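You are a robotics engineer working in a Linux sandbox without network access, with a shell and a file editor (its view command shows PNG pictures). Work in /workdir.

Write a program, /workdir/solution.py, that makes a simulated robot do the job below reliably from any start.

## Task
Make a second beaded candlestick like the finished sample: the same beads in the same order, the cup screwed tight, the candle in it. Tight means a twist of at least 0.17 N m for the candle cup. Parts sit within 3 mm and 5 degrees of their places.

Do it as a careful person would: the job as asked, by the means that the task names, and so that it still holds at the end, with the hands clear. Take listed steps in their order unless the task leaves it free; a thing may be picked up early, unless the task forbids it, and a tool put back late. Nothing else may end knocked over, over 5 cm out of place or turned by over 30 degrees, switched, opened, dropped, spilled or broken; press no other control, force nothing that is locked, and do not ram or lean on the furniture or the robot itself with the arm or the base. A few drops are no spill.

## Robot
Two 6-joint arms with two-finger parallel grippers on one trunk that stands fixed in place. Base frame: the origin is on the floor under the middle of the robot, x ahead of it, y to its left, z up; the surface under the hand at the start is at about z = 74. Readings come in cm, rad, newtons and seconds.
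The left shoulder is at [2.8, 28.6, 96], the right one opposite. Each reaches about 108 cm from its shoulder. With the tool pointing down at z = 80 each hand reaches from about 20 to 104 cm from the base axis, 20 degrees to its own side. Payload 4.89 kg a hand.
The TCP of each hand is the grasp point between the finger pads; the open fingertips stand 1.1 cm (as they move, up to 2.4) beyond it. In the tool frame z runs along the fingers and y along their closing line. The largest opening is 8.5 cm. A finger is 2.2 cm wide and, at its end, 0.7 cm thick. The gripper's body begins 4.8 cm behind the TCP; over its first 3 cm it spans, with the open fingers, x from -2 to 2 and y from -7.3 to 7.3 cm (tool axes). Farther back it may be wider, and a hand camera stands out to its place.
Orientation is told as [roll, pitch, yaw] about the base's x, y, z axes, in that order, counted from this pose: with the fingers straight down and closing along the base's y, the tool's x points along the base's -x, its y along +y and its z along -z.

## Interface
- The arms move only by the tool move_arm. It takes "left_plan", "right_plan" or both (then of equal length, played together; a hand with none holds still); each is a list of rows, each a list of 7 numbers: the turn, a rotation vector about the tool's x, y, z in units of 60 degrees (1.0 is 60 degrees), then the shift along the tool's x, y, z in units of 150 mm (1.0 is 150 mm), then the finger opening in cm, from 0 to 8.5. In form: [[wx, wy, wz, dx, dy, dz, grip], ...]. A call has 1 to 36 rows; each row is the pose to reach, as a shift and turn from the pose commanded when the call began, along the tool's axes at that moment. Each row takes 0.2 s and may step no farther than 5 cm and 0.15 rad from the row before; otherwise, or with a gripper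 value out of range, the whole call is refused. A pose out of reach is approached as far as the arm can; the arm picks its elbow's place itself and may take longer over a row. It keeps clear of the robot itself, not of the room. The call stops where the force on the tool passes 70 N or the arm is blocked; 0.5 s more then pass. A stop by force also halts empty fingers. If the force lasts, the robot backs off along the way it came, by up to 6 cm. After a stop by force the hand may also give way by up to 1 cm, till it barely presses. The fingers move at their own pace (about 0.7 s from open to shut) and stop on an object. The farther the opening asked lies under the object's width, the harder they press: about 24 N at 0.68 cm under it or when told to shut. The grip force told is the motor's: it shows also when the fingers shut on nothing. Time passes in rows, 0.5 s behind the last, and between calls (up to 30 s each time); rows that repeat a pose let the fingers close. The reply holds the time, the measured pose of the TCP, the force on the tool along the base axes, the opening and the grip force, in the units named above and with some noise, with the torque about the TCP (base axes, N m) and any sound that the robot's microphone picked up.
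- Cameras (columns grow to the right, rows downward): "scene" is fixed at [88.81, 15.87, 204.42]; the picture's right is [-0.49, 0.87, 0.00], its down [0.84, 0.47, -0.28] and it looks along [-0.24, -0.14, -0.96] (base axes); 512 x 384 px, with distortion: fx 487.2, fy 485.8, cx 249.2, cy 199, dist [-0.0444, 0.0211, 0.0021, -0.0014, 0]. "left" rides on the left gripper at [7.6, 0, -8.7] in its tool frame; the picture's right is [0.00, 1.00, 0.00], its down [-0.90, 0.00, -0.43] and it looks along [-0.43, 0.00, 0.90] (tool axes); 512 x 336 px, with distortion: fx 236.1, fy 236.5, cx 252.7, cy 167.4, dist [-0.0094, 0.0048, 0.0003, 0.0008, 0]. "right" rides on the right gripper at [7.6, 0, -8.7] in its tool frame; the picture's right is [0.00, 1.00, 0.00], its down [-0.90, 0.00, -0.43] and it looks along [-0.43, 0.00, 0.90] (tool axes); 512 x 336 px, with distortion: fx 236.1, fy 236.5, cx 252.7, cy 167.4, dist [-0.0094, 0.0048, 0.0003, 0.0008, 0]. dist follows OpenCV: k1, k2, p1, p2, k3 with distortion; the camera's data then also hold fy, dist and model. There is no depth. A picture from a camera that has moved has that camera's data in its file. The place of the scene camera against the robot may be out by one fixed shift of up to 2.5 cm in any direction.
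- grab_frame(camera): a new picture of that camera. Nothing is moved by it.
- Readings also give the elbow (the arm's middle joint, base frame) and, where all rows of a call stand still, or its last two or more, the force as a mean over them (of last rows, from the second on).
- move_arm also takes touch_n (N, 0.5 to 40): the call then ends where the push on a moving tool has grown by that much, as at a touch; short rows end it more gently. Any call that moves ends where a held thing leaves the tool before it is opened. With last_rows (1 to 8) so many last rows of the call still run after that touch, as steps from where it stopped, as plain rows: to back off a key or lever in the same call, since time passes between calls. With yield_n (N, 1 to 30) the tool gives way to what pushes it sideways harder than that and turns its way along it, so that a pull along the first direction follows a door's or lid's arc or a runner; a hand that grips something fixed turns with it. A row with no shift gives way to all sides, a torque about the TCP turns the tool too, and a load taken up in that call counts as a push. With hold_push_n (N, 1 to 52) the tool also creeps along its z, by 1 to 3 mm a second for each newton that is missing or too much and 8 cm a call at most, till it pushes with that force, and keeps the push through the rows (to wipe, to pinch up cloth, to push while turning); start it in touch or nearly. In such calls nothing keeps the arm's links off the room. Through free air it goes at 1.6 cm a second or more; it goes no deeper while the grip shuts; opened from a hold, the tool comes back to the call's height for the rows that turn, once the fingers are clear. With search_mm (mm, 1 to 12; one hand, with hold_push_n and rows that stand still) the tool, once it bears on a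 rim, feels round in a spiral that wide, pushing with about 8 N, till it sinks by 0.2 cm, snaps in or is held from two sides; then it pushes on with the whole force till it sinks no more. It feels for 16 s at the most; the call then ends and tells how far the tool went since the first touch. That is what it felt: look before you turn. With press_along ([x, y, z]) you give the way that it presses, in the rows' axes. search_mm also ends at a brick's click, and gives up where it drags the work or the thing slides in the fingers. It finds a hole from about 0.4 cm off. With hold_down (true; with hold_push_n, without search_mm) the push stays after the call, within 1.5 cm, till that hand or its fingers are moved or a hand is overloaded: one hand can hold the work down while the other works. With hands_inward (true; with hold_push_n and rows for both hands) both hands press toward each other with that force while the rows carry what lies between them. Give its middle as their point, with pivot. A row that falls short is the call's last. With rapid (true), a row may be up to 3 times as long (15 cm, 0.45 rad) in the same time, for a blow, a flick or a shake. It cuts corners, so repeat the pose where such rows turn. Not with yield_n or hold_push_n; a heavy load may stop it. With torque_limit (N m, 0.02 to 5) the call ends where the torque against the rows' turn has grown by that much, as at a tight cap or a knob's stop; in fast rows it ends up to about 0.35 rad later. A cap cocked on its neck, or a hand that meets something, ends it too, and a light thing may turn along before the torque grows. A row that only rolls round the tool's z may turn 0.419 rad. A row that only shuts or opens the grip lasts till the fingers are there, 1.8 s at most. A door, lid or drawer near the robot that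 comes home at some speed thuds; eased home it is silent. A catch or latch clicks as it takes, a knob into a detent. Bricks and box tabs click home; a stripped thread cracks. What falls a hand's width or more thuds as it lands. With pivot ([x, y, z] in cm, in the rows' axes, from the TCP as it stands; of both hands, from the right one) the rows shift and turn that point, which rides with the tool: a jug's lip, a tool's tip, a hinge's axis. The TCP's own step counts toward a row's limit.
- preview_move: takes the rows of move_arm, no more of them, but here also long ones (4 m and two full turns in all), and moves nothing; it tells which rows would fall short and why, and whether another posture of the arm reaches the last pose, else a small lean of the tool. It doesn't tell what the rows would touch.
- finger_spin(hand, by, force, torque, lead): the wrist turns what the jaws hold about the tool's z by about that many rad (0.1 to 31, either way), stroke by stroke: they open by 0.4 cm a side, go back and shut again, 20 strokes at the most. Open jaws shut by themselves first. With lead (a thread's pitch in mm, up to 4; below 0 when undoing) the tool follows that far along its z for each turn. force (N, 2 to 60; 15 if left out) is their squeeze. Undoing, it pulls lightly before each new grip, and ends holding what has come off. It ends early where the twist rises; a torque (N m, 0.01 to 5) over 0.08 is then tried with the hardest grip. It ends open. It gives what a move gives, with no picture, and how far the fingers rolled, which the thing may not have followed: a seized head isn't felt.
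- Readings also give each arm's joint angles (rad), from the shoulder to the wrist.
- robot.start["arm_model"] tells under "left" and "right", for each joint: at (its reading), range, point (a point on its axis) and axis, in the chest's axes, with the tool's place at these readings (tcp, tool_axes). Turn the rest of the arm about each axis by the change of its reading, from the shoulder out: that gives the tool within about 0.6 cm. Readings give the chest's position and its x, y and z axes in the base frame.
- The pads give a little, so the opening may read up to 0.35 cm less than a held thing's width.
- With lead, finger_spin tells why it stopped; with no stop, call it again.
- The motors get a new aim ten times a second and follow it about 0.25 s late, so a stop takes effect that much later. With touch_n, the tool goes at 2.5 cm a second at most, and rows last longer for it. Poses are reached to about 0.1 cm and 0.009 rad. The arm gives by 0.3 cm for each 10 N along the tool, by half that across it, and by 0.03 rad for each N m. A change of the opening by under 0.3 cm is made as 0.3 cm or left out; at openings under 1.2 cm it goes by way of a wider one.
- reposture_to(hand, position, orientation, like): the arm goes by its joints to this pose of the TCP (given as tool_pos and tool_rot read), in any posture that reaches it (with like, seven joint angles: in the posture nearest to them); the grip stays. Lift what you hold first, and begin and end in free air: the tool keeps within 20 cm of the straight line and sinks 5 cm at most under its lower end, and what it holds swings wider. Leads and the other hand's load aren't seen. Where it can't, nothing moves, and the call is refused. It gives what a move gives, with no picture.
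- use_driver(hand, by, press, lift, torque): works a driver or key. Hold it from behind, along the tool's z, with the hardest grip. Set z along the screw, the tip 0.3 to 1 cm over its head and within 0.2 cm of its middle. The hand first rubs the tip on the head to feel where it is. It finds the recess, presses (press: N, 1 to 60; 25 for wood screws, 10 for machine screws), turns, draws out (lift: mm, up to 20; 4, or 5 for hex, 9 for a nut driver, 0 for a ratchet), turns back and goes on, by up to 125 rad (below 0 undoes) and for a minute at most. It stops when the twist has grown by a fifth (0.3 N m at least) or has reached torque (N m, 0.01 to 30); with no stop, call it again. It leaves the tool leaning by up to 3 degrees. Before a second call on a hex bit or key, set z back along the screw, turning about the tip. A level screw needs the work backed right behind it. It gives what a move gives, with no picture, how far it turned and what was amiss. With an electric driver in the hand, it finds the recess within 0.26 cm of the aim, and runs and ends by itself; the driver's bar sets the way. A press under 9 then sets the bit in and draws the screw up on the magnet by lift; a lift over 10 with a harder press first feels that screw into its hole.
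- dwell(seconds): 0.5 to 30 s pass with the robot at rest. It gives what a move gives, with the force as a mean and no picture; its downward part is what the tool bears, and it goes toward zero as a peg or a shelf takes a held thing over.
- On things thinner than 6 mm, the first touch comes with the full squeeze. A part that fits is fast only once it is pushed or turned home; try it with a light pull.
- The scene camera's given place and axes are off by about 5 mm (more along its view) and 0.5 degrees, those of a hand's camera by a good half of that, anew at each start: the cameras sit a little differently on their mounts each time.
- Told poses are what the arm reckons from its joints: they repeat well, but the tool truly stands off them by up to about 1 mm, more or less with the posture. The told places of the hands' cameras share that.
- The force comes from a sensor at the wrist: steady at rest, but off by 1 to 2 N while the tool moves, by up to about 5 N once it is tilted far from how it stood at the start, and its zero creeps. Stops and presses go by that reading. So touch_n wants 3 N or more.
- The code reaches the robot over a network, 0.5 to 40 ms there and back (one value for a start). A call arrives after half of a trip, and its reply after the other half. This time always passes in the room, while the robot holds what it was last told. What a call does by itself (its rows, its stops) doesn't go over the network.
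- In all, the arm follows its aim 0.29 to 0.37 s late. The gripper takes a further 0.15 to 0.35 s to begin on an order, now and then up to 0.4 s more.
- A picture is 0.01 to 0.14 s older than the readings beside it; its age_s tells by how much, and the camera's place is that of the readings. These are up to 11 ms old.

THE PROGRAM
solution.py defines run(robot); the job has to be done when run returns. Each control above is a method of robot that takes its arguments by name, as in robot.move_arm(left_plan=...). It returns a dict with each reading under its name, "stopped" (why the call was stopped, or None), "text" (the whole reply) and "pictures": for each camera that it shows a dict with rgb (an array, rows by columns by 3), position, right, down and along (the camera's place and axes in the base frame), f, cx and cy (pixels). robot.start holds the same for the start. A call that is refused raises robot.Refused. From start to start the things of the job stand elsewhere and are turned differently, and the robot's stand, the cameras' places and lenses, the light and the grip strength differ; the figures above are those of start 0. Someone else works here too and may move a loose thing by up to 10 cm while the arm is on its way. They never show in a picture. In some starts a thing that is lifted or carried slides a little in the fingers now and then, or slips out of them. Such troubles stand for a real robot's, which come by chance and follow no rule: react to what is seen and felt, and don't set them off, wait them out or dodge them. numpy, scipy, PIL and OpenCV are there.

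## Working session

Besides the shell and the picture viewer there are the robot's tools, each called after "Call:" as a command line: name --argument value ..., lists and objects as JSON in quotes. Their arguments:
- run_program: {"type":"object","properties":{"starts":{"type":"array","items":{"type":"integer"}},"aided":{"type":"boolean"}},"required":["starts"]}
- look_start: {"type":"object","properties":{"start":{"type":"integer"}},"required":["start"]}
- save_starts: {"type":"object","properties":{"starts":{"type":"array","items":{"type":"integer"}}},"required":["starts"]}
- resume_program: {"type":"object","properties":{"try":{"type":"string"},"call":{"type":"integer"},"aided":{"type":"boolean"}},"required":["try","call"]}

Start 0 reads:
clock: 0.0
left_tool_pos: [64.08, 14.13, 105.72]
left_tool_rot: [0.0, 0.0, 0.0]
left_force: [0.0, 0.0, 0.0]
left_torque: [0.0, 0.0, 0.0]
left_grip_width: 8.51
left_grasp_force: 0.0
left_joint angles: [0.237, 0.342, 0.0, 1.384, 1.726, 1.571, 0.237]
left_elbow: [19.7, 38.0, 136.01]
right_tool_pos: [51.57, -33.75, 106.65]
right_tool_rot: [0.0, 0.0, 0.0]
right_force: [0.0, 0.0, 0.0]
right_torque: [0.0, 0.0, 0.0]
right_grip_width: 8.51
right_grasp_force: 0.1
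right_joint angles: [-0.115, -0.098, 0.0, 1.859, 1.761, 1.571, -0.113]
right_elbow: [1.9, -40.79, 138.29]
chest position: [0.0, 0.0, 96.0]
chest axes: [[1.0, -0.0002, 0.0], [0.0002, 1.0, 0.0], [0.0, 0.0, 1.0]]
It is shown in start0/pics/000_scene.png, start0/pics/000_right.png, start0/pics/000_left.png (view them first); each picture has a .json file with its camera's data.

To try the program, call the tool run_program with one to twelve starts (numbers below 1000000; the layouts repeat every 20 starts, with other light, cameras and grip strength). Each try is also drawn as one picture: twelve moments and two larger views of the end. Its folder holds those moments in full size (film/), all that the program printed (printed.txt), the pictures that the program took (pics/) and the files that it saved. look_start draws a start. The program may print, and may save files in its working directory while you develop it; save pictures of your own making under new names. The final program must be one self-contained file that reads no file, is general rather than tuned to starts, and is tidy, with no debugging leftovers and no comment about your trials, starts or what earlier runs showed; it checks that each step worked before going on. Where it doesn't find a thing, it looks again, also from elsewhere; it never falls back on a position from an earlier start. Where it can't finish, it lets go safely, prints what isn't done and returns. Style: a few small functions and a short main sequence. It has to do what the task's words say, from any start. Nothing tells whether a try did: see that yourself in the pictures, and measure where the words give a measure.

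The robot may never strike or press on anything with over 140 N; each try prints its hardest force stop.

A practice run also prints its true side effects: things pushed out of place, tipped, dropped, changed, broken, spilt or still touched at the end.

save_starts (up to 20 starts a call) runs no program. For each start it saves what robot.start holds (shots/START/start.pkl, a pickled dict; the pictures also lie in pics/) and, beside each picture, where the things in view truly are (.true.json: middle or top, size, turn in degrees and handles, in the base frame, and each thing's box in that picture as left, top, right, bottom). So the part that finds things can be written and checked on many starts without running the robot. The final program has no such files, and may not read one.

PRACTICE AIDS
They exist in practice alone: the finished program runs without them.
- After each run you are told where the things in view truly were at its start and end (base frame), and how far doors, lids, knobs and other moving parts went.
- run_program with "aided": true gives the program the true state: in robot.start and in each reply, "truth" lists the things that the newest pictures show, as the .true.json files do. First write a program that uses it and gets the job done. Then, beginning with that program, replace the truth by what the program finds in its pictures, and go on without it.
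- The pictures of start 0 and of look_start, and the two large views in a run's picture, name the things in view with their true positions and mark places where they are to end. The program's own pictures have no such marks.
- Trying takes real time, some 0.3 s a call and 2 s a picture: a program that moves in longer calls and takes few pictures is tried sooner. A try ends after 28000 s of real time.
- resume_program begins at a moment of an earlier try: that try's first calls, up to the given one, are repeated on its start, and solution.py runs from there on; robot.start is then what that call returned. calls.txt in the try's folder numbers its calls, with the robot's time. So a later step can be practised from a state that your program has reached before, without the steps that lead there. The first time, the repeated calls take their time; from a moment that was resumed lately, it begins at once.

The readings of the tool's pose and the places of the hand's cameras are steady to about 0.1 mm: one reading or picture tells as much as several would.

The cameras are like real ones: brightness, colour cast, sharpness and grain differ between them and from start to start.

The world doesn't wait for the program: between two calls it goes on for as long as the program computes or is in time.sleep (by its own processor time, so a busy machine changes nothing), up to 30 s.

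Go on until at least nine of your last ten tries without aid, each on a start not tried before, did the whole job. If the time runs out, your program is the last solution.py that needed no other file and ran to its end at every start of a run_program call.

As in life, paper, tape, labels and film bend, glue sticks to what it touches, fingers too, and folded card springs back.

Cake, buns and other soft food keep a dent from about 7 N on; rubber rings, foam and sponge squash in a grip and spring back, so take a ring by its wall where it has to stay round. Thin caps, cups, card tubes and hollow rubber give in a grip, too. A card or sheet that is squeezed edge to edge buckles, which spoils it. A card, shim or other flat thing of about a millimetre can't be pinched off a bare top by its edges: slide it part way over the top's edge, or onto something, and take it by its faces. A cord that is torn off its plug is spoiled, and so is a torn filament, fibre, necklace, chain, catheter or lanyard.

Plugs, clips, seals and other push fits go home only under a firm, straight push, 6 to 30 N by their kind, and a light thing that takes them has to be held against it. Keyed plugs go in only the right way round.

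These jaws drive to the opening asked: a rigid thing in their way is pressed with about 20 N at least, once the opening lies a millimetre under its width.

```bash
cd /workdir; ls -laR . | head -50; cat start0/pics/*.json; nproc; free -g; python3 -c "import cv2, numpy, scipy; print(cv2.__version__, numpy.__version__, scipy.__version__)"
```

```text
.:
total 16
drwxr-xr-x  4 agent agent 4096 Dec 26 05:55 .
drwxr-xr-x 22 root  root  4096 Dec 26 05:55 ..
drwxr-xr-x  2 agent agent 4096 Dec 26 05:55 pics
drwxr-xr-x  3 agent agent 4096 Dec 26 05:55 start0

./pics:
total 8
drwxr-xr-x 2 agent agent 4096 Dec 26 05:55 .
drwxr-xr-x 4 agent agent 4096 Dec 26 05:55 ..

./start0:
total 12
drwxr-xr-x 3 agent agent 4096 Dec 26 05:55 .
drwxr-xr-x 4 agent agent 4096 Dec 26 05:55 ..
drwxr-xr-x 2 agent agent 4096 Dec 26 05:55 pics

./start0/pics:
total 804
drwxr-xr-x 2 agent agent   4096 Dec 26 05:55 .
drwxr-xr-x 3 agent agent   4096 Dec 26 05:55 ..
-rw-r--r-- 1 agent agent    273 Jan  1  1970 000_left.json
-rw-r--r-- 1 agent agent 256871 Jan  1  1970 000_left.png
-rw-r--r-- 1 agent agent    274 Jan  1  1970 000_right.json
-rw-r--r-- 1 agent agent 239584 Jan  1  1970 000_right.png
-rw-r--r-- 1 agent agent    274 Jan  1  1970 000_scene.json
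-rw-r--r-- 1 agent agent 299385 Jan  1  1970 000_scene.png
{"position": [56.49, 14.13, 114.42], "right": [0.0011, 1.0, -0.0003], "down": [0.9027, -0.0008, 0.4302], "along": [0.4302, -0.0007, -0.9027], "f": 236.1, "cx": 252.7, "cy": 167.4, "fy": 236.5, "dist": [-0.0094, 0.0048, 0.0003, 0.0008, 0], "model": "radial", "age_s": 0.105}{"position": [43.89, -33.68, 115.29], "right": [0.0012, 1.0, -0.0004], "down": [0.9026, -0.0008, 0.4304], "along": [0.4304, -0.0008, -0.9026], "f": 236.1, "cx": 252.7, "cy": 167.4, "fy": 236.5, "dist": [-0.0094, 0.0048, 0.0003, 0.0008, 0], "model": "radial", "age_s": 0.098}{"position": [88.81, 15.87, 204.42], "right": [-0.4933, 0.8699, 0.0], "down": [0.8356, 0.4739, -0.278], "along": [-0.2418, -0.1371, -0.9606], "f": 487.2, "cx": 249.2, "cy": 199.0, "fy": 485.8, "dist": [-0.0444, 0.0211, 0.0021, -0.0014, 0], "model": "radial", "age_s": 0.101}2
               total        used        free      shared  buff/cache   available
Mem:               3           0           3           0           0           3
Swap:              0           0           0
4.12.0 2.3.5 1.16.1
```

View /workdir/start0/pics/000_scene.png

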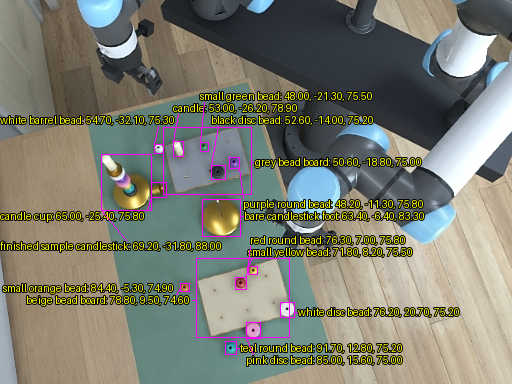

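View /workdir/start0/pics/000_right.png

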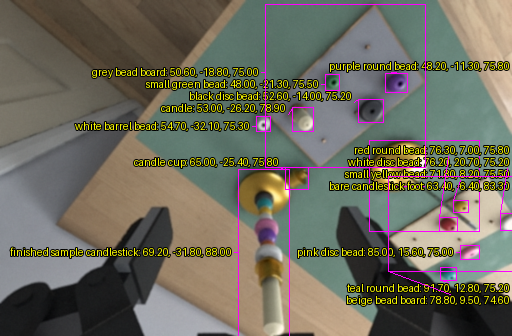

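View /workdir/start0/pics/000_left.png

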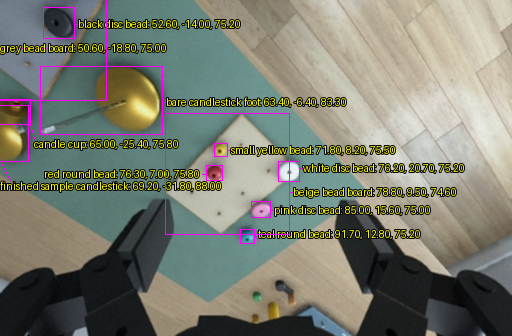

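Call:
save_starts --starts '[0,1,2,3,4,5,6,7,8,9,10,11,12,13,14,15,16,17,18,19]'

```text
shots/0: start.pkl, pics/000_scene.true.json, pics/000_right.true.json, pics/000_left.true.json
shots/1: start.pkl, pics/000_scene.true.json, pics/000_right.true.json, pics/000_left.true.json
shots/2: start.pkl, pics/000_scene.true.json, pics/000_right.true.json, pics/000_left.true.json
shots/3: start.pkl, pics/000_scene.true.json, pics/000_right.true.json, pics/000_left.true.json
shots/4: start.pkl, pics/000_scene.true.json, pics/000_right.true.json, pics/000_left.true.json
shots/5: start.pkl, pics/000_scene.true.json, pics/000_right.true.json, pics/000_left.true.json
shots/6: start.pkl, pics/000_scene.true.json, pics/000_right.true.json, pics/000_left.true.json
shots/7: start.pkl, pics/000_scene.true.json, pics/000_right.true.json, pics/000_left.true.json
shots/8: start.pkl, pics/000_scene.true.json, pics/000_right.true.json, pics/000_left.true.json
shots/9: start.pkl, pics/000_scene.true.json, pics/000_right.true.json, pics/000_left.true.json
shots/10: start.pkl, pics/000_scene.true.json, pics/000_right.true.json, pics/000_left.true.json
shots/11: start.pkl, pics/000_scene.true.json, pics/000_right.true.json, pics/000_left.true.json
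shots/12: start.pkl, pics/000_scene.true.json, pics/000_right.true.json, pics/000_left.true.json
shots/13: start.pkl, pics/000_scene.true.json, pics/000_right.true.json, pics/000_left.true.json
shots/14: start.pkl, pics/000_scene.true.json, pics/000_right.true.json, pics/000_left.true.json
shots/15: start.pkl, pics/000_scene.true.json, pics/000_right.true.json, pics/000_left.true.json
shots/16: start.pkl, pics/000_scene.true.json, pics/000_right.true.json, pics/000_left.true.json
shots/17: start.pkl, pics/000_scene.true.json, pics/000_right.true.json, pics/000_left.true.json
shots/18: start.pkl, pics/000_scene.true.json, pics/000_right.true.json, pics/000_left.true.json
shots/19: start.pkl, pics/000_scene.true.json, pics/000_right.true.json, pics/000_left.true.json
```

```bash
cd /workdir; ls -la shots/0 shots/0/pics; cat shots/0/pics/000_scene.true.json; python3 -c "
import pickle
s=pickle.load(open('shots/0/start.pkl','rb'))
for k,v in s.items():
    if k=='pictures':
        for c,p in v.items():
            print(c,{a:(b.shape if hasattr(b,'shape') and b.ndim==3 else b) for a,b in p.items()})
    else: print(k,':',v)
"
```

```text
shots/0:
total 1604
drwxr-xr-x  3 agent agent    4096 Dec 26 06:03 .
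drwxr-xr-x 22 agent agent    4096 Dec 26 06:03 ..
drwxr-xr-x  2 agent agent    4096 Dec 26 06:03 pics
-rw-r--r--  1 agent agent 1626943 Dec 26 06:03 start.pkl

shots/0/pics:
total 764
drwxr-xr-x 2 agent agent   4096 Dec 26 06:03 .
drwxr-xr-x 3 agent agent   4096 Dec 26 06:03 ..
-rw-r--r-- 1 agent agent    273 Jan  1  1970 000_left.json
-rw-r--r-- 1 agent agent 244692 Jan  1  1970 000_left.png
-rw-r--r-- 1 agent agent   2558 Jan  1  1970 000_left.true.json
-rw-r--r-- 1 agent agent    274 Jan  1  1970 000_right.json
-rw-r--r-- 1 agent agent 222486 Jan  1  1970 000_right.png
-rw-r--r-- 1 agent agent   2681 Jan  1  1970 000_right.true.json
-rw-r--r-- 1 agent agent    274 Jan  1  1970 000_scene.json
-rw-r--r-- 1 agent agent 276855 Jan  1  1970 000_scene.png
-rw-r--r-- 1 agent agent   2717 Jan  1  1970 000_scene.true.json
{"time_s": 0.0, "things": [{"name": "bare candlestick foot", "centre": [63.4, -6.4, 83.3], "size": [10.2, 10.2, 18.6], "yaw": 100.0, "tilt": 0, "foot_top_z": [74.0, 92.6], "box": [202, 199, 240, 236]}, {"name": "black disc bead", "centre": [52.6, -14.0, 75.2], "size": [3.8, 3.8, 1.3], "yaw": 26.0, "tilt": 0, "foot_top_z": [74.6, 75.9], "box": [211, 165, 225, 179]}, {"name": "teal round bead", "centre": [91.7, 12.8, 75.2], "size": [2.9, 2.9, 2.5], "yaw": 23.0, "tilt": 0, "foot_top_z": [74.0, 76.5], "box": [225, 341, 236, 354]}, {"name": "small yellow bead", "centre": [71.8, 8.2, 75.5], "size": [2.3, 2.3, 1.9], "yaw": -50.0, "tilt": 0, "foot_top_z": [74.6, 76.5], "box": [248, 266, 257, 274]}, {"name": "white barrel bead", "centre": [54.7, -32.1, 75.3], "size": [2.4, 2.4, 2.6], "yaw": -136.0, "tilt": 0, "foot_top_z": [74.0, 76.6], "box": [154, 144, 163, 153]}, {"name": "pink disc bead", "centre": [85.0, 15.6, 75.0], "size": [3.8, 3.8, 1.3], "yaw": -110.0, "tilt":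 14, "foot_top_z": [73.7, 76.2], "box": [246, 322, 260, 338]}, {"name": "purple round bead", "centre": [48.2, -11.3, 75.8], "size": [2.9, 2.9, 2.5], "yaw": 45.0, "tilt": 0, "foot_top_z": [74.6, 77.1], "box": [229, 157, 239, 168]}, {"name": "small orange bead", "centre": [84.4, -5.3, 74.9], "size": [2.3, 2.3, 1.9], "yaw": 149.0, "tilt": 180, "foot_top_z": [74.0, 75.9], "box": [180, 283, 189, 291]}, {"name": "white disc bead", "centre": [76.2, 20.7, 75.2], "size": [3.8, 3.8, 1.3], "yaw": -136.0, "tilt": 0, "foot_top_z": [74.6, 75.9], "box": [280, 302, 294, 317]}, {"name": "candle", "centre": [53.0, -26.2, 78.9], "size": [2.1, 2.1, 8.7], "yaw": 45.0, "tilt": 0, "foot_top_z": [74.6, 83.3], "box": [173, 141, 183, 156]}, {"name": "candle cup", "centre": [65.0, -25.4, 75.8], "size": [3.8, 3.8, 3.6], "yaw": -117.0, "tilt": 102, "foot_top_z": [72.8, 78.7], "box": [151, 182, 166, 197]}, {"name": "finished sample candlestick", "centre": [69.2, -31.8, 88.0], "size": [10.2, 10.2, 28.0], "yaw": -148.0, "tilt": 0, "foot_top_z": [74.0, 102.0], "box": [101, 154, 151, 210]}, {"name": "red round bead", "centre": [76.3, 7.0, 75.8], "size": [2.9, 2.9, 2.5], "yaw": 45.0, "tilt": 0, "foot_top_z": [74.6, 77.1], "box": [235, 277, 246, 289]}, {"name": "small green bead", "centre": [48.0, -21.3, 75.5], "size": [2.3, 2.3, 1.9], "yaw": 45.0, "tilt": 0, "foot_top_z": [74.6, 76.5], "box": [200, 142, 208, 151]}, {"name": "beige bead board", "centre": [78.8, 9.5, 74.6], "size": [15.0, 22.0, 1.3], "yaw": -135.0, "tilt": 0, "foot_top_z": [74.0, 75.3], "box": [196, 258, 289, 337]}, {"name": "grey bead board", "centre": [50.6, -18.8, 75.0], "size": [15.0, 22.0, 2.0], "yaw": -135.0, "tilt": 0, "foot_top_z": [74.0, 76.0], "box": [163, 127, 251, 194]}]}stopped : None
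text : clock: 0.0
left_tool_pos: [64.08, 14.13, 105.72]
left_tool_rot: [0.0, 0.0, 0.0]
left_force: [0.0, 0.0, 0.0]
left_torque: [0.0, 0.0, 0.0]
left_grip_width: 8.51
left_grasp_force: 0.0
left_joint angles: [0.237, 0.342, 0.0, 1.384, 1.726, 1.571, 0.237]
left_elbow: [19.7, 38.0, 136.01]
right_tool_pos: [51.57, -33.75, 106.65]
right_tool_rot: [0.0, 0.0, 0.0]
right_force: [0.0, 0.0, 0.0]
right_torque: [0.0, 0.0, 0.0]
right_grip_width: 8.51
right_grasp_force: 0.1
right_joint angles: [-0.115, -0.098, 0.0, 1.859, 1.761, 1.571, -0.113]
right_elbow: [1.9, -40.79, 138.29]
chest position: [0.0, 0.0, 96.0]
chest axes: [[1.0, -0.0002, 0.0], [0.0002, 1.0, 0.0], [0.0, 0.0, 1.0]]
clock : 0.0
left_tool_pos : [64.08, 14.13, 105.72]
left_tool_rot : [0.0, 0.0, 0.0]
left_force : [0.0, 0.0, 0.0]
left_torque : [0.0, 0.0, 0.0]
left_grip_width : 8.51
left_grasp_force : 0.0
left_joint angles : [0.237, 0.342, 0.0, 1.384, 1.726, 1.571, 0.237]
left_elbow : [19.7, 38.0, 136.01]
right_tool_pos : [51.57, -33.75, 106.65]
right_tool_rot : [0.0, 0.0, 0.0]
right_force : [0.0, 0.0, 0.0]
right_torque : [0.0, 0.0, 0.0]
right_grip_width : 8.51
right_grasp_force : 0.1
right_joint angles : [-0.115, -0.098, 0.0, 1.859, 1.761, 1.571, -0.113]
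right_elbow : [1.9, -40.79, 138.29]
chest position : [0.0, 0.0, 96.0]
chest axes : [[1.0, -0.0002, 0.0], [0.0002, 1.0, 0.0], [0.0, 0.0, 1.0]]
scene {'position': array([ 88.81,  15.87, 204.42]), 'right': array([-0.4933,  0.8699,  0.    ]), 'down': array([ 0.8356,  0.4739, -0.278 ]), 'along': array([-0.2418, -0.1371, -0.9606]), 'f': 487.2, 'cx': 249.2, 'cy': 199.0, 'fy': 485.8, 'dist': array([-0.0444,  0.0211,  0.0021, -0.0014,  0.    ]), 'model': 'radial', 'age_s': 0.101, 'rgb': (384, 512, 3)}
right {'position': array([ 43.89, -33.68, 115.29]), 'right': array([ 1.2e-03,  1.0e+00, -4.0e-04]), 'down': array([ 9.026e-01, -8.000e-04,  4.304e-01]), 'along': array([ 4.304e-01, -8.000e-04, -9.026e-01]), 'f': 236.1, 'cx': 252.7, 'cy': 167.4, 'fy': 236.5, 'dist': array([-0.0094,  0.0048,  0.0003,  0.0008,  0.    ]), 'model': 'radial', 'age_s': 0.098, 'rgb': (336, 512, 3)}
left {'position': array([ 56.49,  14.13, 114.42]), 'right': array([ 1.1e-03,  1.0e+00, -3.0e-04]), 'down': array([ 9.027e-01, -8.000e-04,  4.302e-01]), 'along': array([ 4.302e-01, -7.000e-04, -9.027e-01]), 'f': 236.1, 'cx': 252.7, 'cy': 167.4, 'fy': 236.5, 'dist': array([-0.0094,  0.0048,  0.0003,  0.0008,  0.    ]), 'model': 'radial', 'age_s': 0.105, 'rgb': (336, 512, 3)}
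arm_model : {'left': {'at': [0.23754, 0.34278, 0.0, 1.38457, 1.727, 1.57062, 0.23719], 'range': [[-2.96706, 2.96706], [-1.65806, 1.95477], [0.0, 0.0], [0.03491, 2.86234], [-1.15192, 4.76475], [-2.96706, 2.96706], [-3.05433, 3.05433]], 'point': [[6.0, 42.0, 0.0], [2.75, 28.59, 0.0], [2.75, 28.59, 0.0], [19.72, 37.96, 40.03], [57.35, 28.85, 33.92], [54.36, 16.51, 33.92], [64.08, 14.15, 23.92]], 'axis': [[0.0, 0.0, -1.0], [0.2353, 0.9719, 0.0], [0.0, 0.0, 0.0], [0.2353, 0.9719, 0.0], [-0.2353, -0.9719, 0.0], [0.9719, -0.2353, -0.0003], [0.0003, 0.0, 1.0]], 'slides': [False, False, False, False, False, False, False], 'tcp': [64.07, 14.15, 9.71], 'tool_axes': [[-1.0, 0.0003, 0.0003], [0.0003, 1.0, 0.0], [-0.0003, 0.0, -1.0]]}, 'right': {'at': [-0.11432, -0.09791, 0.0, 1.85965, 1.76156, 1.57045, -0.11397], 'range': [[-2.96706, 2.96706], [-1.65806, 1.95477], [0.0, 0.0], [0.03491, 2.86234], [-1.15192, 4.76475], [-2.96706, 2.96706], [-3.05433, 3.05433]], 'point': [[6.0, -42.0, 0.0], [7.57, -28.29, 0.0], [7.57, -28.29, 0.0], [1.96, -40.83, 42.3], [40.19, -45.22, 34.86], [41.64, -32.61, 34.86], [51.57, -33.74, 24.85]], 'axis': [[0.0, 0.0, 1.0], [0.1141, 0.9935, 0.0], [0.0, 0.0, 0.0], [0.1141, 0.9935, 0.0], [-0.1141, -0.9935, 0.0], [-0.9935, 0.1141, 0.0002], [-0.0002, 0.0003, -1.0]], 'slides': [False, False, False, False, False, False, False], 'tcp': [51.57, -33.74, 10.65], 'tool_axes': [[-1.0, 0.0005, 0.0002], [0.0005, 1.0, 0.0003], [-0.0002, 0.0003, -1.0]]}}
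```

```bash
cd /workdir; mkdir -p dev view; cat > dev/montage.py <<'E'
import cv2, numpy as np, sys
def mont(files, out, cols, scale=1.0):
    ims=[cv2.imread(f) if isinstance(f,str) else f for f in files]
    ims=[cv2.resize(i,None,fx=scale,fy=scale,interpolation=cv2.INTER_CUBIC) for i in ims]
    h=max(i.shape[0] for i in ims); w=max(i.shape[1] for i in ims)
    rows=(len(ims)+cols-1)//cols
    M=np.zeros((rows*h,cols*w,3),np.uint8)
    for k,i in enumerate(ims):
        r,c=divmod(k,cols); M[r*h:r*h+i.shape[0],c*w:c*w+i.shape[1]]=i
    cv2.imwrite(out,M)
if __name__=='__main__':
    mont(sys.argv[4:],sys.argv[1],int(sys.argv[2]),float(sys.argv[3]))
E
python3 dev/montage.py view/a.png 4 1 shots/{0,1,2,3,4,5,6,7,8,9,10,11}/pics/000_scene.png
python3 dev/montage.py view/b.png 4 1 shots/{12,13,14,15,16,17,18,19}/pics/000_scene.png
python3 - <<'E'
import json,pickle
for s in range(20):
    T={}
    for c in ['scene','left','right']:
        for t in json.load(open(f'shots/{s}/pics/000_{c}.true.json'))['things']: T[t['name']]=t
    st=pickle.load(open(f'shots/{s}/start.pkl','rb'))
    print('==',s, st['left_tool_pos'],st['right_tool_pos'],st['chest position'], st['pictures']['scene']['position'])
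    if s<7:
      for n,t in sorted(T.items()):
        print('  ',n,t['centre'],t['size'],t['yaw'],t['tilt'])
E
```

```text
== 0 [64.08, 14.13, 105.72] [51.57, -33.75, 106.65] [0.0, 0.0, 96.0] [ 88.81  15.87 204.42]
   bare candlestick foot [63.4, -6.4, 83.3] [10.2, 10.2, 18.6] 100.0 0
   beige bead board [78.8, 9.5, 74.6] [15.0, 22.0, 1.3] -135.0 0
   black disc bead [52.6, -14.0, 75.2] [3.8, 3.8, 1.3] 26.0 0
   candle [53.0, -26.2, 78.9] [2.1, 2.1, 8.7] 45.0 0
   candle cup [65.0, -25.4, 75.8] [3.8, 3.8, 3.6] -117.0 102
   finished sample candlestick [69.2, -31.8, 88.0] [10.2, 10.2, 28.0] -148.0 0
   grey bead board [50.6, -18.8, 75.0] [15.0, 22.0, 2.0] -135.0 0
   pink disc bead [85.0, 15.6, 75.0] [3.8, 3.8, 1.3] -110.0 14
   purple round bead [48.2, -11.3, 75.8] [2.9, 2.9, 2.5] 45.0 0
   red round bead [76.3, 7.0, 75.8] [2.9, 2.9, 2.5] 45.0 0
   small green bead [48.0, -21.3, 75.5] [2.3, 2.3, 1.9] 45.0 0
   small orange bead [84.4, -5.3, 74.9] [2.3, 2.3, 1.9] 149.0 180
   small yellow bead [71.8, 8.2, 75.5] [2.3, 2.3, 1.9] -50.0 0
   teal round bead [91.7, 12.8, 75.2] [2.9, 2.9, 2.5] 23.0 0
   white barrel bead [54.7, -32.1, 75.3] [2.4, 2.4, 2.6] -136.0 0
   white disc bead [76.2, 20.7, 75.2] [3.8, 3.8, 1.3] -136.0 0
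== 1 [48.45, 62.48, 103.49] [56.05, 2.04, 106.01] [0.01, 0.01, 96.01] [ 37.06  26.24 176.6 ]
   bare candlestick foot [41.9, 37.0, 83.3] [10.2, 10.2, 18.6] -71.0 0
   beige bead board [45.0, 55.7, 74.6] [15.0, 22.0, 1.3] -85.0 0
   black disc bead [45.4, 21.6, 75.2] [3.8, 3.8, 1.3] 95.0 0
   candle [53.0, 15.1, 78.9] [2.1, 2.1, 8.7] 95.0 0
   candle cup [52.4, 22.2, 76.4] [3.8, 3.8, 3.6] 95.0 0
   finished sample candlestick [65.3, 25.7, 88.0] [10.2, 10.2, 28.0] -102.0 0
   grey bead board [45.7, 18.0, 75.0] [15.0, 22.0, 2.0] -85.0 0
   pink disc bead [48.7, 68.6, 74.6] [3.8, 3.8, 1.3] -95.0 0
   purple round bead [32.3, 25.4, 75.2] [2.9, 2.9, 2.5] 92.0 0
   red round bead [45.3, 52.1, 75.8] [2.9, 2.9, 2.5] 95.0 0
   small green bead [46.1, 14.4, 75.5] [2.3, 2.3, 1.9] 95.0 0
   small orange bead [55.0, 50.2, 75.5] [2.3, 2.3, 1.9] -169.0 0
   small yellow bead [31.1, 44.6, 74.9] [2.3, 2.3, 1.9] 156.0 0
   teal round bead [40.2, 68.2, 75.2] [2.9, 2.9, 2.5] 2.0 0
   white barrel bead [45.5, 8.1, 75.2] [2.4, 2.4, 2.6] -174.0 90
   white disc bead [47.6, 58.4, 75.2] [3.8, 3.8, 1.3] -78.0 0
== 2 [59.3, 23.12, 106.25] [63.72, -27.03, 106.0] [-0.0, 0.01, 95.99] [ 67.04   9.55 173.15]
   bare candlestick foot [64.5, -1.2, 83.3] [10.2, 10.2, 18.6] 148.0 0
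   beige bead board [78.4, 9.8, 74.6] [15.0, 22.0, 1.3] -140.0 0
   black disc bead [56.8, -14.3, 75.0] [3.8, 3.8, 1.3] -117.0 16
   candle [51.7, -27.0, 78.9] [2.1, 2.1, 8.7] 39.0 0
   candle cup [65.1, -19.6, 75.8] [3.8, 3.8, 3.6] 121.0 102
   finished sample candlestick [75.8, -29.5, 88.0] [10.2, 10.2, 28.0] -136.0 0
   grey bead board [50.1, -19.3, 75.0] [15.0, 22.0, 2.0] -141.0 0
   pink disc bead [82.3, 14.7, 75.2] [3.8, 3.8, 1.3] -121.0 0
   purple round bead [48.6, -7.3, 75.8] [2.9, 2.9, 2.5] -119.0 0
   red round bead [75.7, 7.4, 75.8] [2.9, 2.9, 2.5] 40.0 0
   small green bead [47.3, -21.6, 75.5] [2.3, 2.3, 1.9] 39.0 0
   small orange bead [85.6, -2.9, 74.9] [2.3, 2.3, 1.9] -130.0 0
   small yellow bead [67.7, 12.3, 75.5] [2.3, 2.3, 1.9] 26.0 0
   teal round bead [86.7, 4.2, 75.8] [2.9, 2.9, 2.5] 76.0 0
   white barrel bead [41.7, -14.0, 75.9] [2.4, 2.4, 2.6] -43.0 0
   white disc bead [94.3, 11.0, 74.6] [3.8, 3.8, 1.3] 135.0 0
== 3 [52.06, 20.78, 105.55] [62.18, -17.75, 103.59] [0.01, 0.01, 96.0] [ 93.84   3.97 166.79]
   bare candlestick foot [67.2, -1.1, 83.3] [10.2, 10.2, 18.6] -68.0 0
   beige bead board [78.8, 16.6, 74.6] [15.0, 22.0, 1.3] -135.0 0
   black disc bead [53.7, -9.2, 75.2] [3.8, 3.8, 1.3] 45.0 0
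   candle [53.6, -19.3, 78.9] [2.1, 2.1, 8.7] 45.0 0
   candle cup [59.6, -15.0, 76.4] [3.8, 3.8, 3.6] 22.0 0
   finished sample candlestick [76.3, -19.9, 88.0] [10.2, 10.2, 28.0] -101.0 0
   grey bead board [51.1, -11.8, 75.0] [15.0, 22.0, 2.0] -135.0 0
   pink disc bead [81.8, 30.0, 74.6] [3.8, 3.8, 1.3] 166.0 0
   purple round bead [51.6, -3.0, 75.8] [2.9, 2.9, 2.5] 169.0 0
   red round bead [76.3, 14.1, 75.8] [2.9, 2.9, 2.5] 45.0 0
   small green bead [48.6, -14.3, 75.5] [2.3, 2.3, 1.9] 45.0 0
   small orange bead [85.8, 5.0, 75.1] [2.3, 2.3, 1.9] 126.0 62
   small yellow bead [71.4, 19.0, 75.5] [2.3, 2.3, 1.9] 45.0 0
   teal round bead [94.1, 18.2, 75.2] [2.9, 2.9, 2.5] -2.0 0
   white barrel bead [43.6, -6.2, 75.9] [2.4, 2.4, 2.6] 11.0 0
   white disc bead [89.3, 22.4, 74.6] [3.8, 3.8, 1.3] -29.0 0
== 4 [42.49, 42.44, 103.84] [55.54, -7.22, 104.59] [0.0, -0.01, 96.01] [ 30.68  13.32 169.7 ]
   bare candlestick foot [60.7, 19.0, 83.3] [10.2, 10.2, 18.6] -3.0 0
   black disc bead [59.5, 2.8, 75.2] [3.8, 3.8, 1.3] -159.0 0
   candle [54.4, -5.3, 78.9] [2.1, 2.1, 8.7] 41.0 0
   candle cup [46.4, 15.0, 75.8] [3.8, 3.8, 3.6] -41.0 0
   finished sample candlestick [77.3, -7.8, 88.0] [10.2, 10.2, 28.0] -117.0 0
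   grey bead board [52.6, 2.3, 75.0] [15.0, 22.0, 2.0] -139.0 0
   pink disc bead [83.9, 42.0, 74.6] [3.8, 3.8, 1.3] 176.0 0
   purple round bead [50.7, 10.0, 75.8] [2.9, 2.9, 2.5] 41.0 0
   small green bead [49.8, 0.0, 75.5] [2.3, 2.3, 1.9] 41.0 0
   small orange bead [79.8, 20.8, 75.5] [2.3, 2.3, 1.9] 84.0 0
   small yellow bead [69.2, 33.1, 75.5] [2.3, 2.3, 1.9] 59.0 0
   teal round bead [83.4, 32.9, 75.8] [2.9, 2.9, 2.5] -19.0 0
   white barrel bead [41.8, -3.0, 75.3] [2.4, 2.4, 2.6] -61.0 0
   white disc bead [74.3, 31.5, 75.2] [3.8, 3.8, 1.3] -122.0 0
== 5 [54.64, 35.05, 107.66] [53.04, -18.11, 105.87] [-0.01, 0.0, 95.99] [ 80.42  20.89 168.47]
   bare candlestick foot [63.3, 6.3, 83.3] [10.2, 10.2, 18.6] -174.0 0
   beige bead board [75.3, 20.1, 74.6] [15.0, 22.0, 1.3] -135.0 0
   black disc bead [49.3, -3.8, 75.2] [3.8, 3.8, 1.3] 44.0 0
   candle [49.0, -13.8, 78.9] [2.1, 2.1, 8.7] 44.0 0
   candle cup [57.5, -7.0, 76.4] [3.8, 3.8, 3.6] 35.0 0
   finished sample candlestick [73.0, -18.1, 88.0] [10.2, 10.2, 28.0] -133.0 0
   grey bead board [46.7, -6.3, 75.0] [15.0, 22.0, 2.0] -136.0 0
   pink disc bead [87.1, 15.1, 75.0] [3.8, 3.8, 1.3] 89.0 16
   purple round bead [48.1, 1.7, 75.8] [2.9, 2.9, 2.5] 33.0 0
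   red round bead [72.8, 17.6, 75.8] [2.9, 2.9, 2.5] 45.0 0
   small green bead [44.1, -8.8, 75.5] [2.3, 2.3, 1.9] 44.0 0
   small orange bead [74.7, 12.4, 75.5] [2.3, 2.3, 1.9] 55.0 0
   small yellow bead [65.1, 22.1, 75.5] [2.3, 2.3, 1.9] -123.0 0
   teal round bead [67.9, 26.9, 75.8] [2.9, 2.9, 2.5] 66.0 0
   white barrel bead [54.8, -15.6, 75.3] [2.4, 2.4, 2.6] -59.0 0
   white disc bead [76.1, 35.6, 74.6] [3.8, 3.8, 1.3] -144.0 0
== 6 [59.23, 26.38, 102.76] [61.72, -30.16, 109.33] [0.02, 0.01, 96.01] [ 23.2  -21.21 203.89]
   bare candlestick foot [60.9, 0.9, 83.3] [10.2, 10.2, 18.6] 111.0 0
   beige bead board [75.3, 13.1, 74.6] [15.0, 22.0, 1.3] -135.0 0
   black disc bead [50.2, -8.3, 75.2] [3.8, 3.8, 1.3] -128.0 0
   candle [48.3, -21.4, 78.9] [2.1, 2.1, 8.7] 44.0 0
   candle cup [58.7, -10.2, 75.8] [3.8, 3.8, 3.6] 55.0 102
   finished sample candlestick [67.3, -27.1, 88.0] [10.2, 10.2, 28.0] -101.0 0
   grey bead board [46.0, -13.8, 75.0] [15.0, 22.0, 2.0] -136.0 0
   pink disc bead [84.7, 20.3, 74.6] [3.8, 3.8, 1.3] 25.0 0
   purple round bead [43.0, -3.9, 75.8] [2.9, 2.9, 2.5] 102.0 0
   red round bead [72.8, 10.5, 75.8] [2.9, 2.9, 2.5] 45.0 0
   small green bead [43.4, -16.3, 75.5] [2.3, 2.3, 1.9] 44.0 0
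   small orange bead [73.3, -0.6, 75.1] [2.3, 2.3, 1.9] -93.0 136
   small yellow bead [64.9, 17.9, 75.5] [2.3, 2.3, 1.9] 31.0 0
   teal round bead [75.8, 17.0, 75.8] [2.9, 2.9, 2.5] 46.0 0
   white barrel bead [39.0, -23.3, 75.3] [2.4, 2.4, 2.6] 138.0 0
   white disc bead [77.5, 27.6, 74.6] [3.8, 3.8, 1.3] 73.0 0
== 7 [55.81, 21.08, 103.4] [62.87, -33.21, 107.75] [0.0, 0.01, 96.0] [ 71.4   24.6  169.55]
== 8 [20.67, 92.2, 98.49] [55.93, 4.19, 104.75] [0.02, 0.01, 96.0] [ 74.95  48.87 175.97]
== 9 [56.63, 31.37, 108.4] [60.98, -21.32, 106.24] [0.01, 0.01, 96.01] [ 60.35  29.24 172.  ]
== 10 [66.57, 38.66, 99.01] [60.07, -14.95, 100.86] [0.01, -0.01, 95.99] [ 61.09  -1.83 172.61]
== 11 [60.55, 50.42, 107.37] [55.25, -9.67, 107.01] [-0.02, 0.02, 96.03] [ 52.72  13.24 172.67]
== 12 [56.74, 29.01, 106.13] [62.8, -22.2, 105.14] [0.01, 0.0, 95.99] [ 56.73  15.31 174.95]
== 13 [71.48, 31.62, 98.99] [62.82, -25.23, 100.95] [-0.0, -0.02, 95.99] [ 69.35  -9.88 172.13]
== 14 [61.89, 15.3, 104.76] [54.5, -27.82, 102.7] [0.0, -0.01, 96.03] [ 81.95  11.01 169.83]
== 15 [54.45, 13.22, 105.86] [63.79, -33.87, 107.05] [0.0, 0.0, 96.01] [ 78.05 -20.03 170.19]
== 16 [56.23, 28.16, 107.71] [51.66, -21.69, 106.97] [0.01, 0.01, 95.98] [ 93.     8.77 204.18]
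== 17 [66.14, 29.02, 104.9] [52.65, -19.27, 107.53] [0.01, -0.01, 96.0] [ 78.06  20.51 172.62]
== 18 [54.31, 28.07, 102.39] [54.64, -12.38, 108.73] [0.0, -0.0, 95.99] [ 46.68  12.87 175.19]
== 19 [67.74, 17.97, 101.87] [60.29, -40.27, 104.46] [0.0, -0.01, 96.0] [ 30.53   4.26 169.36]
```

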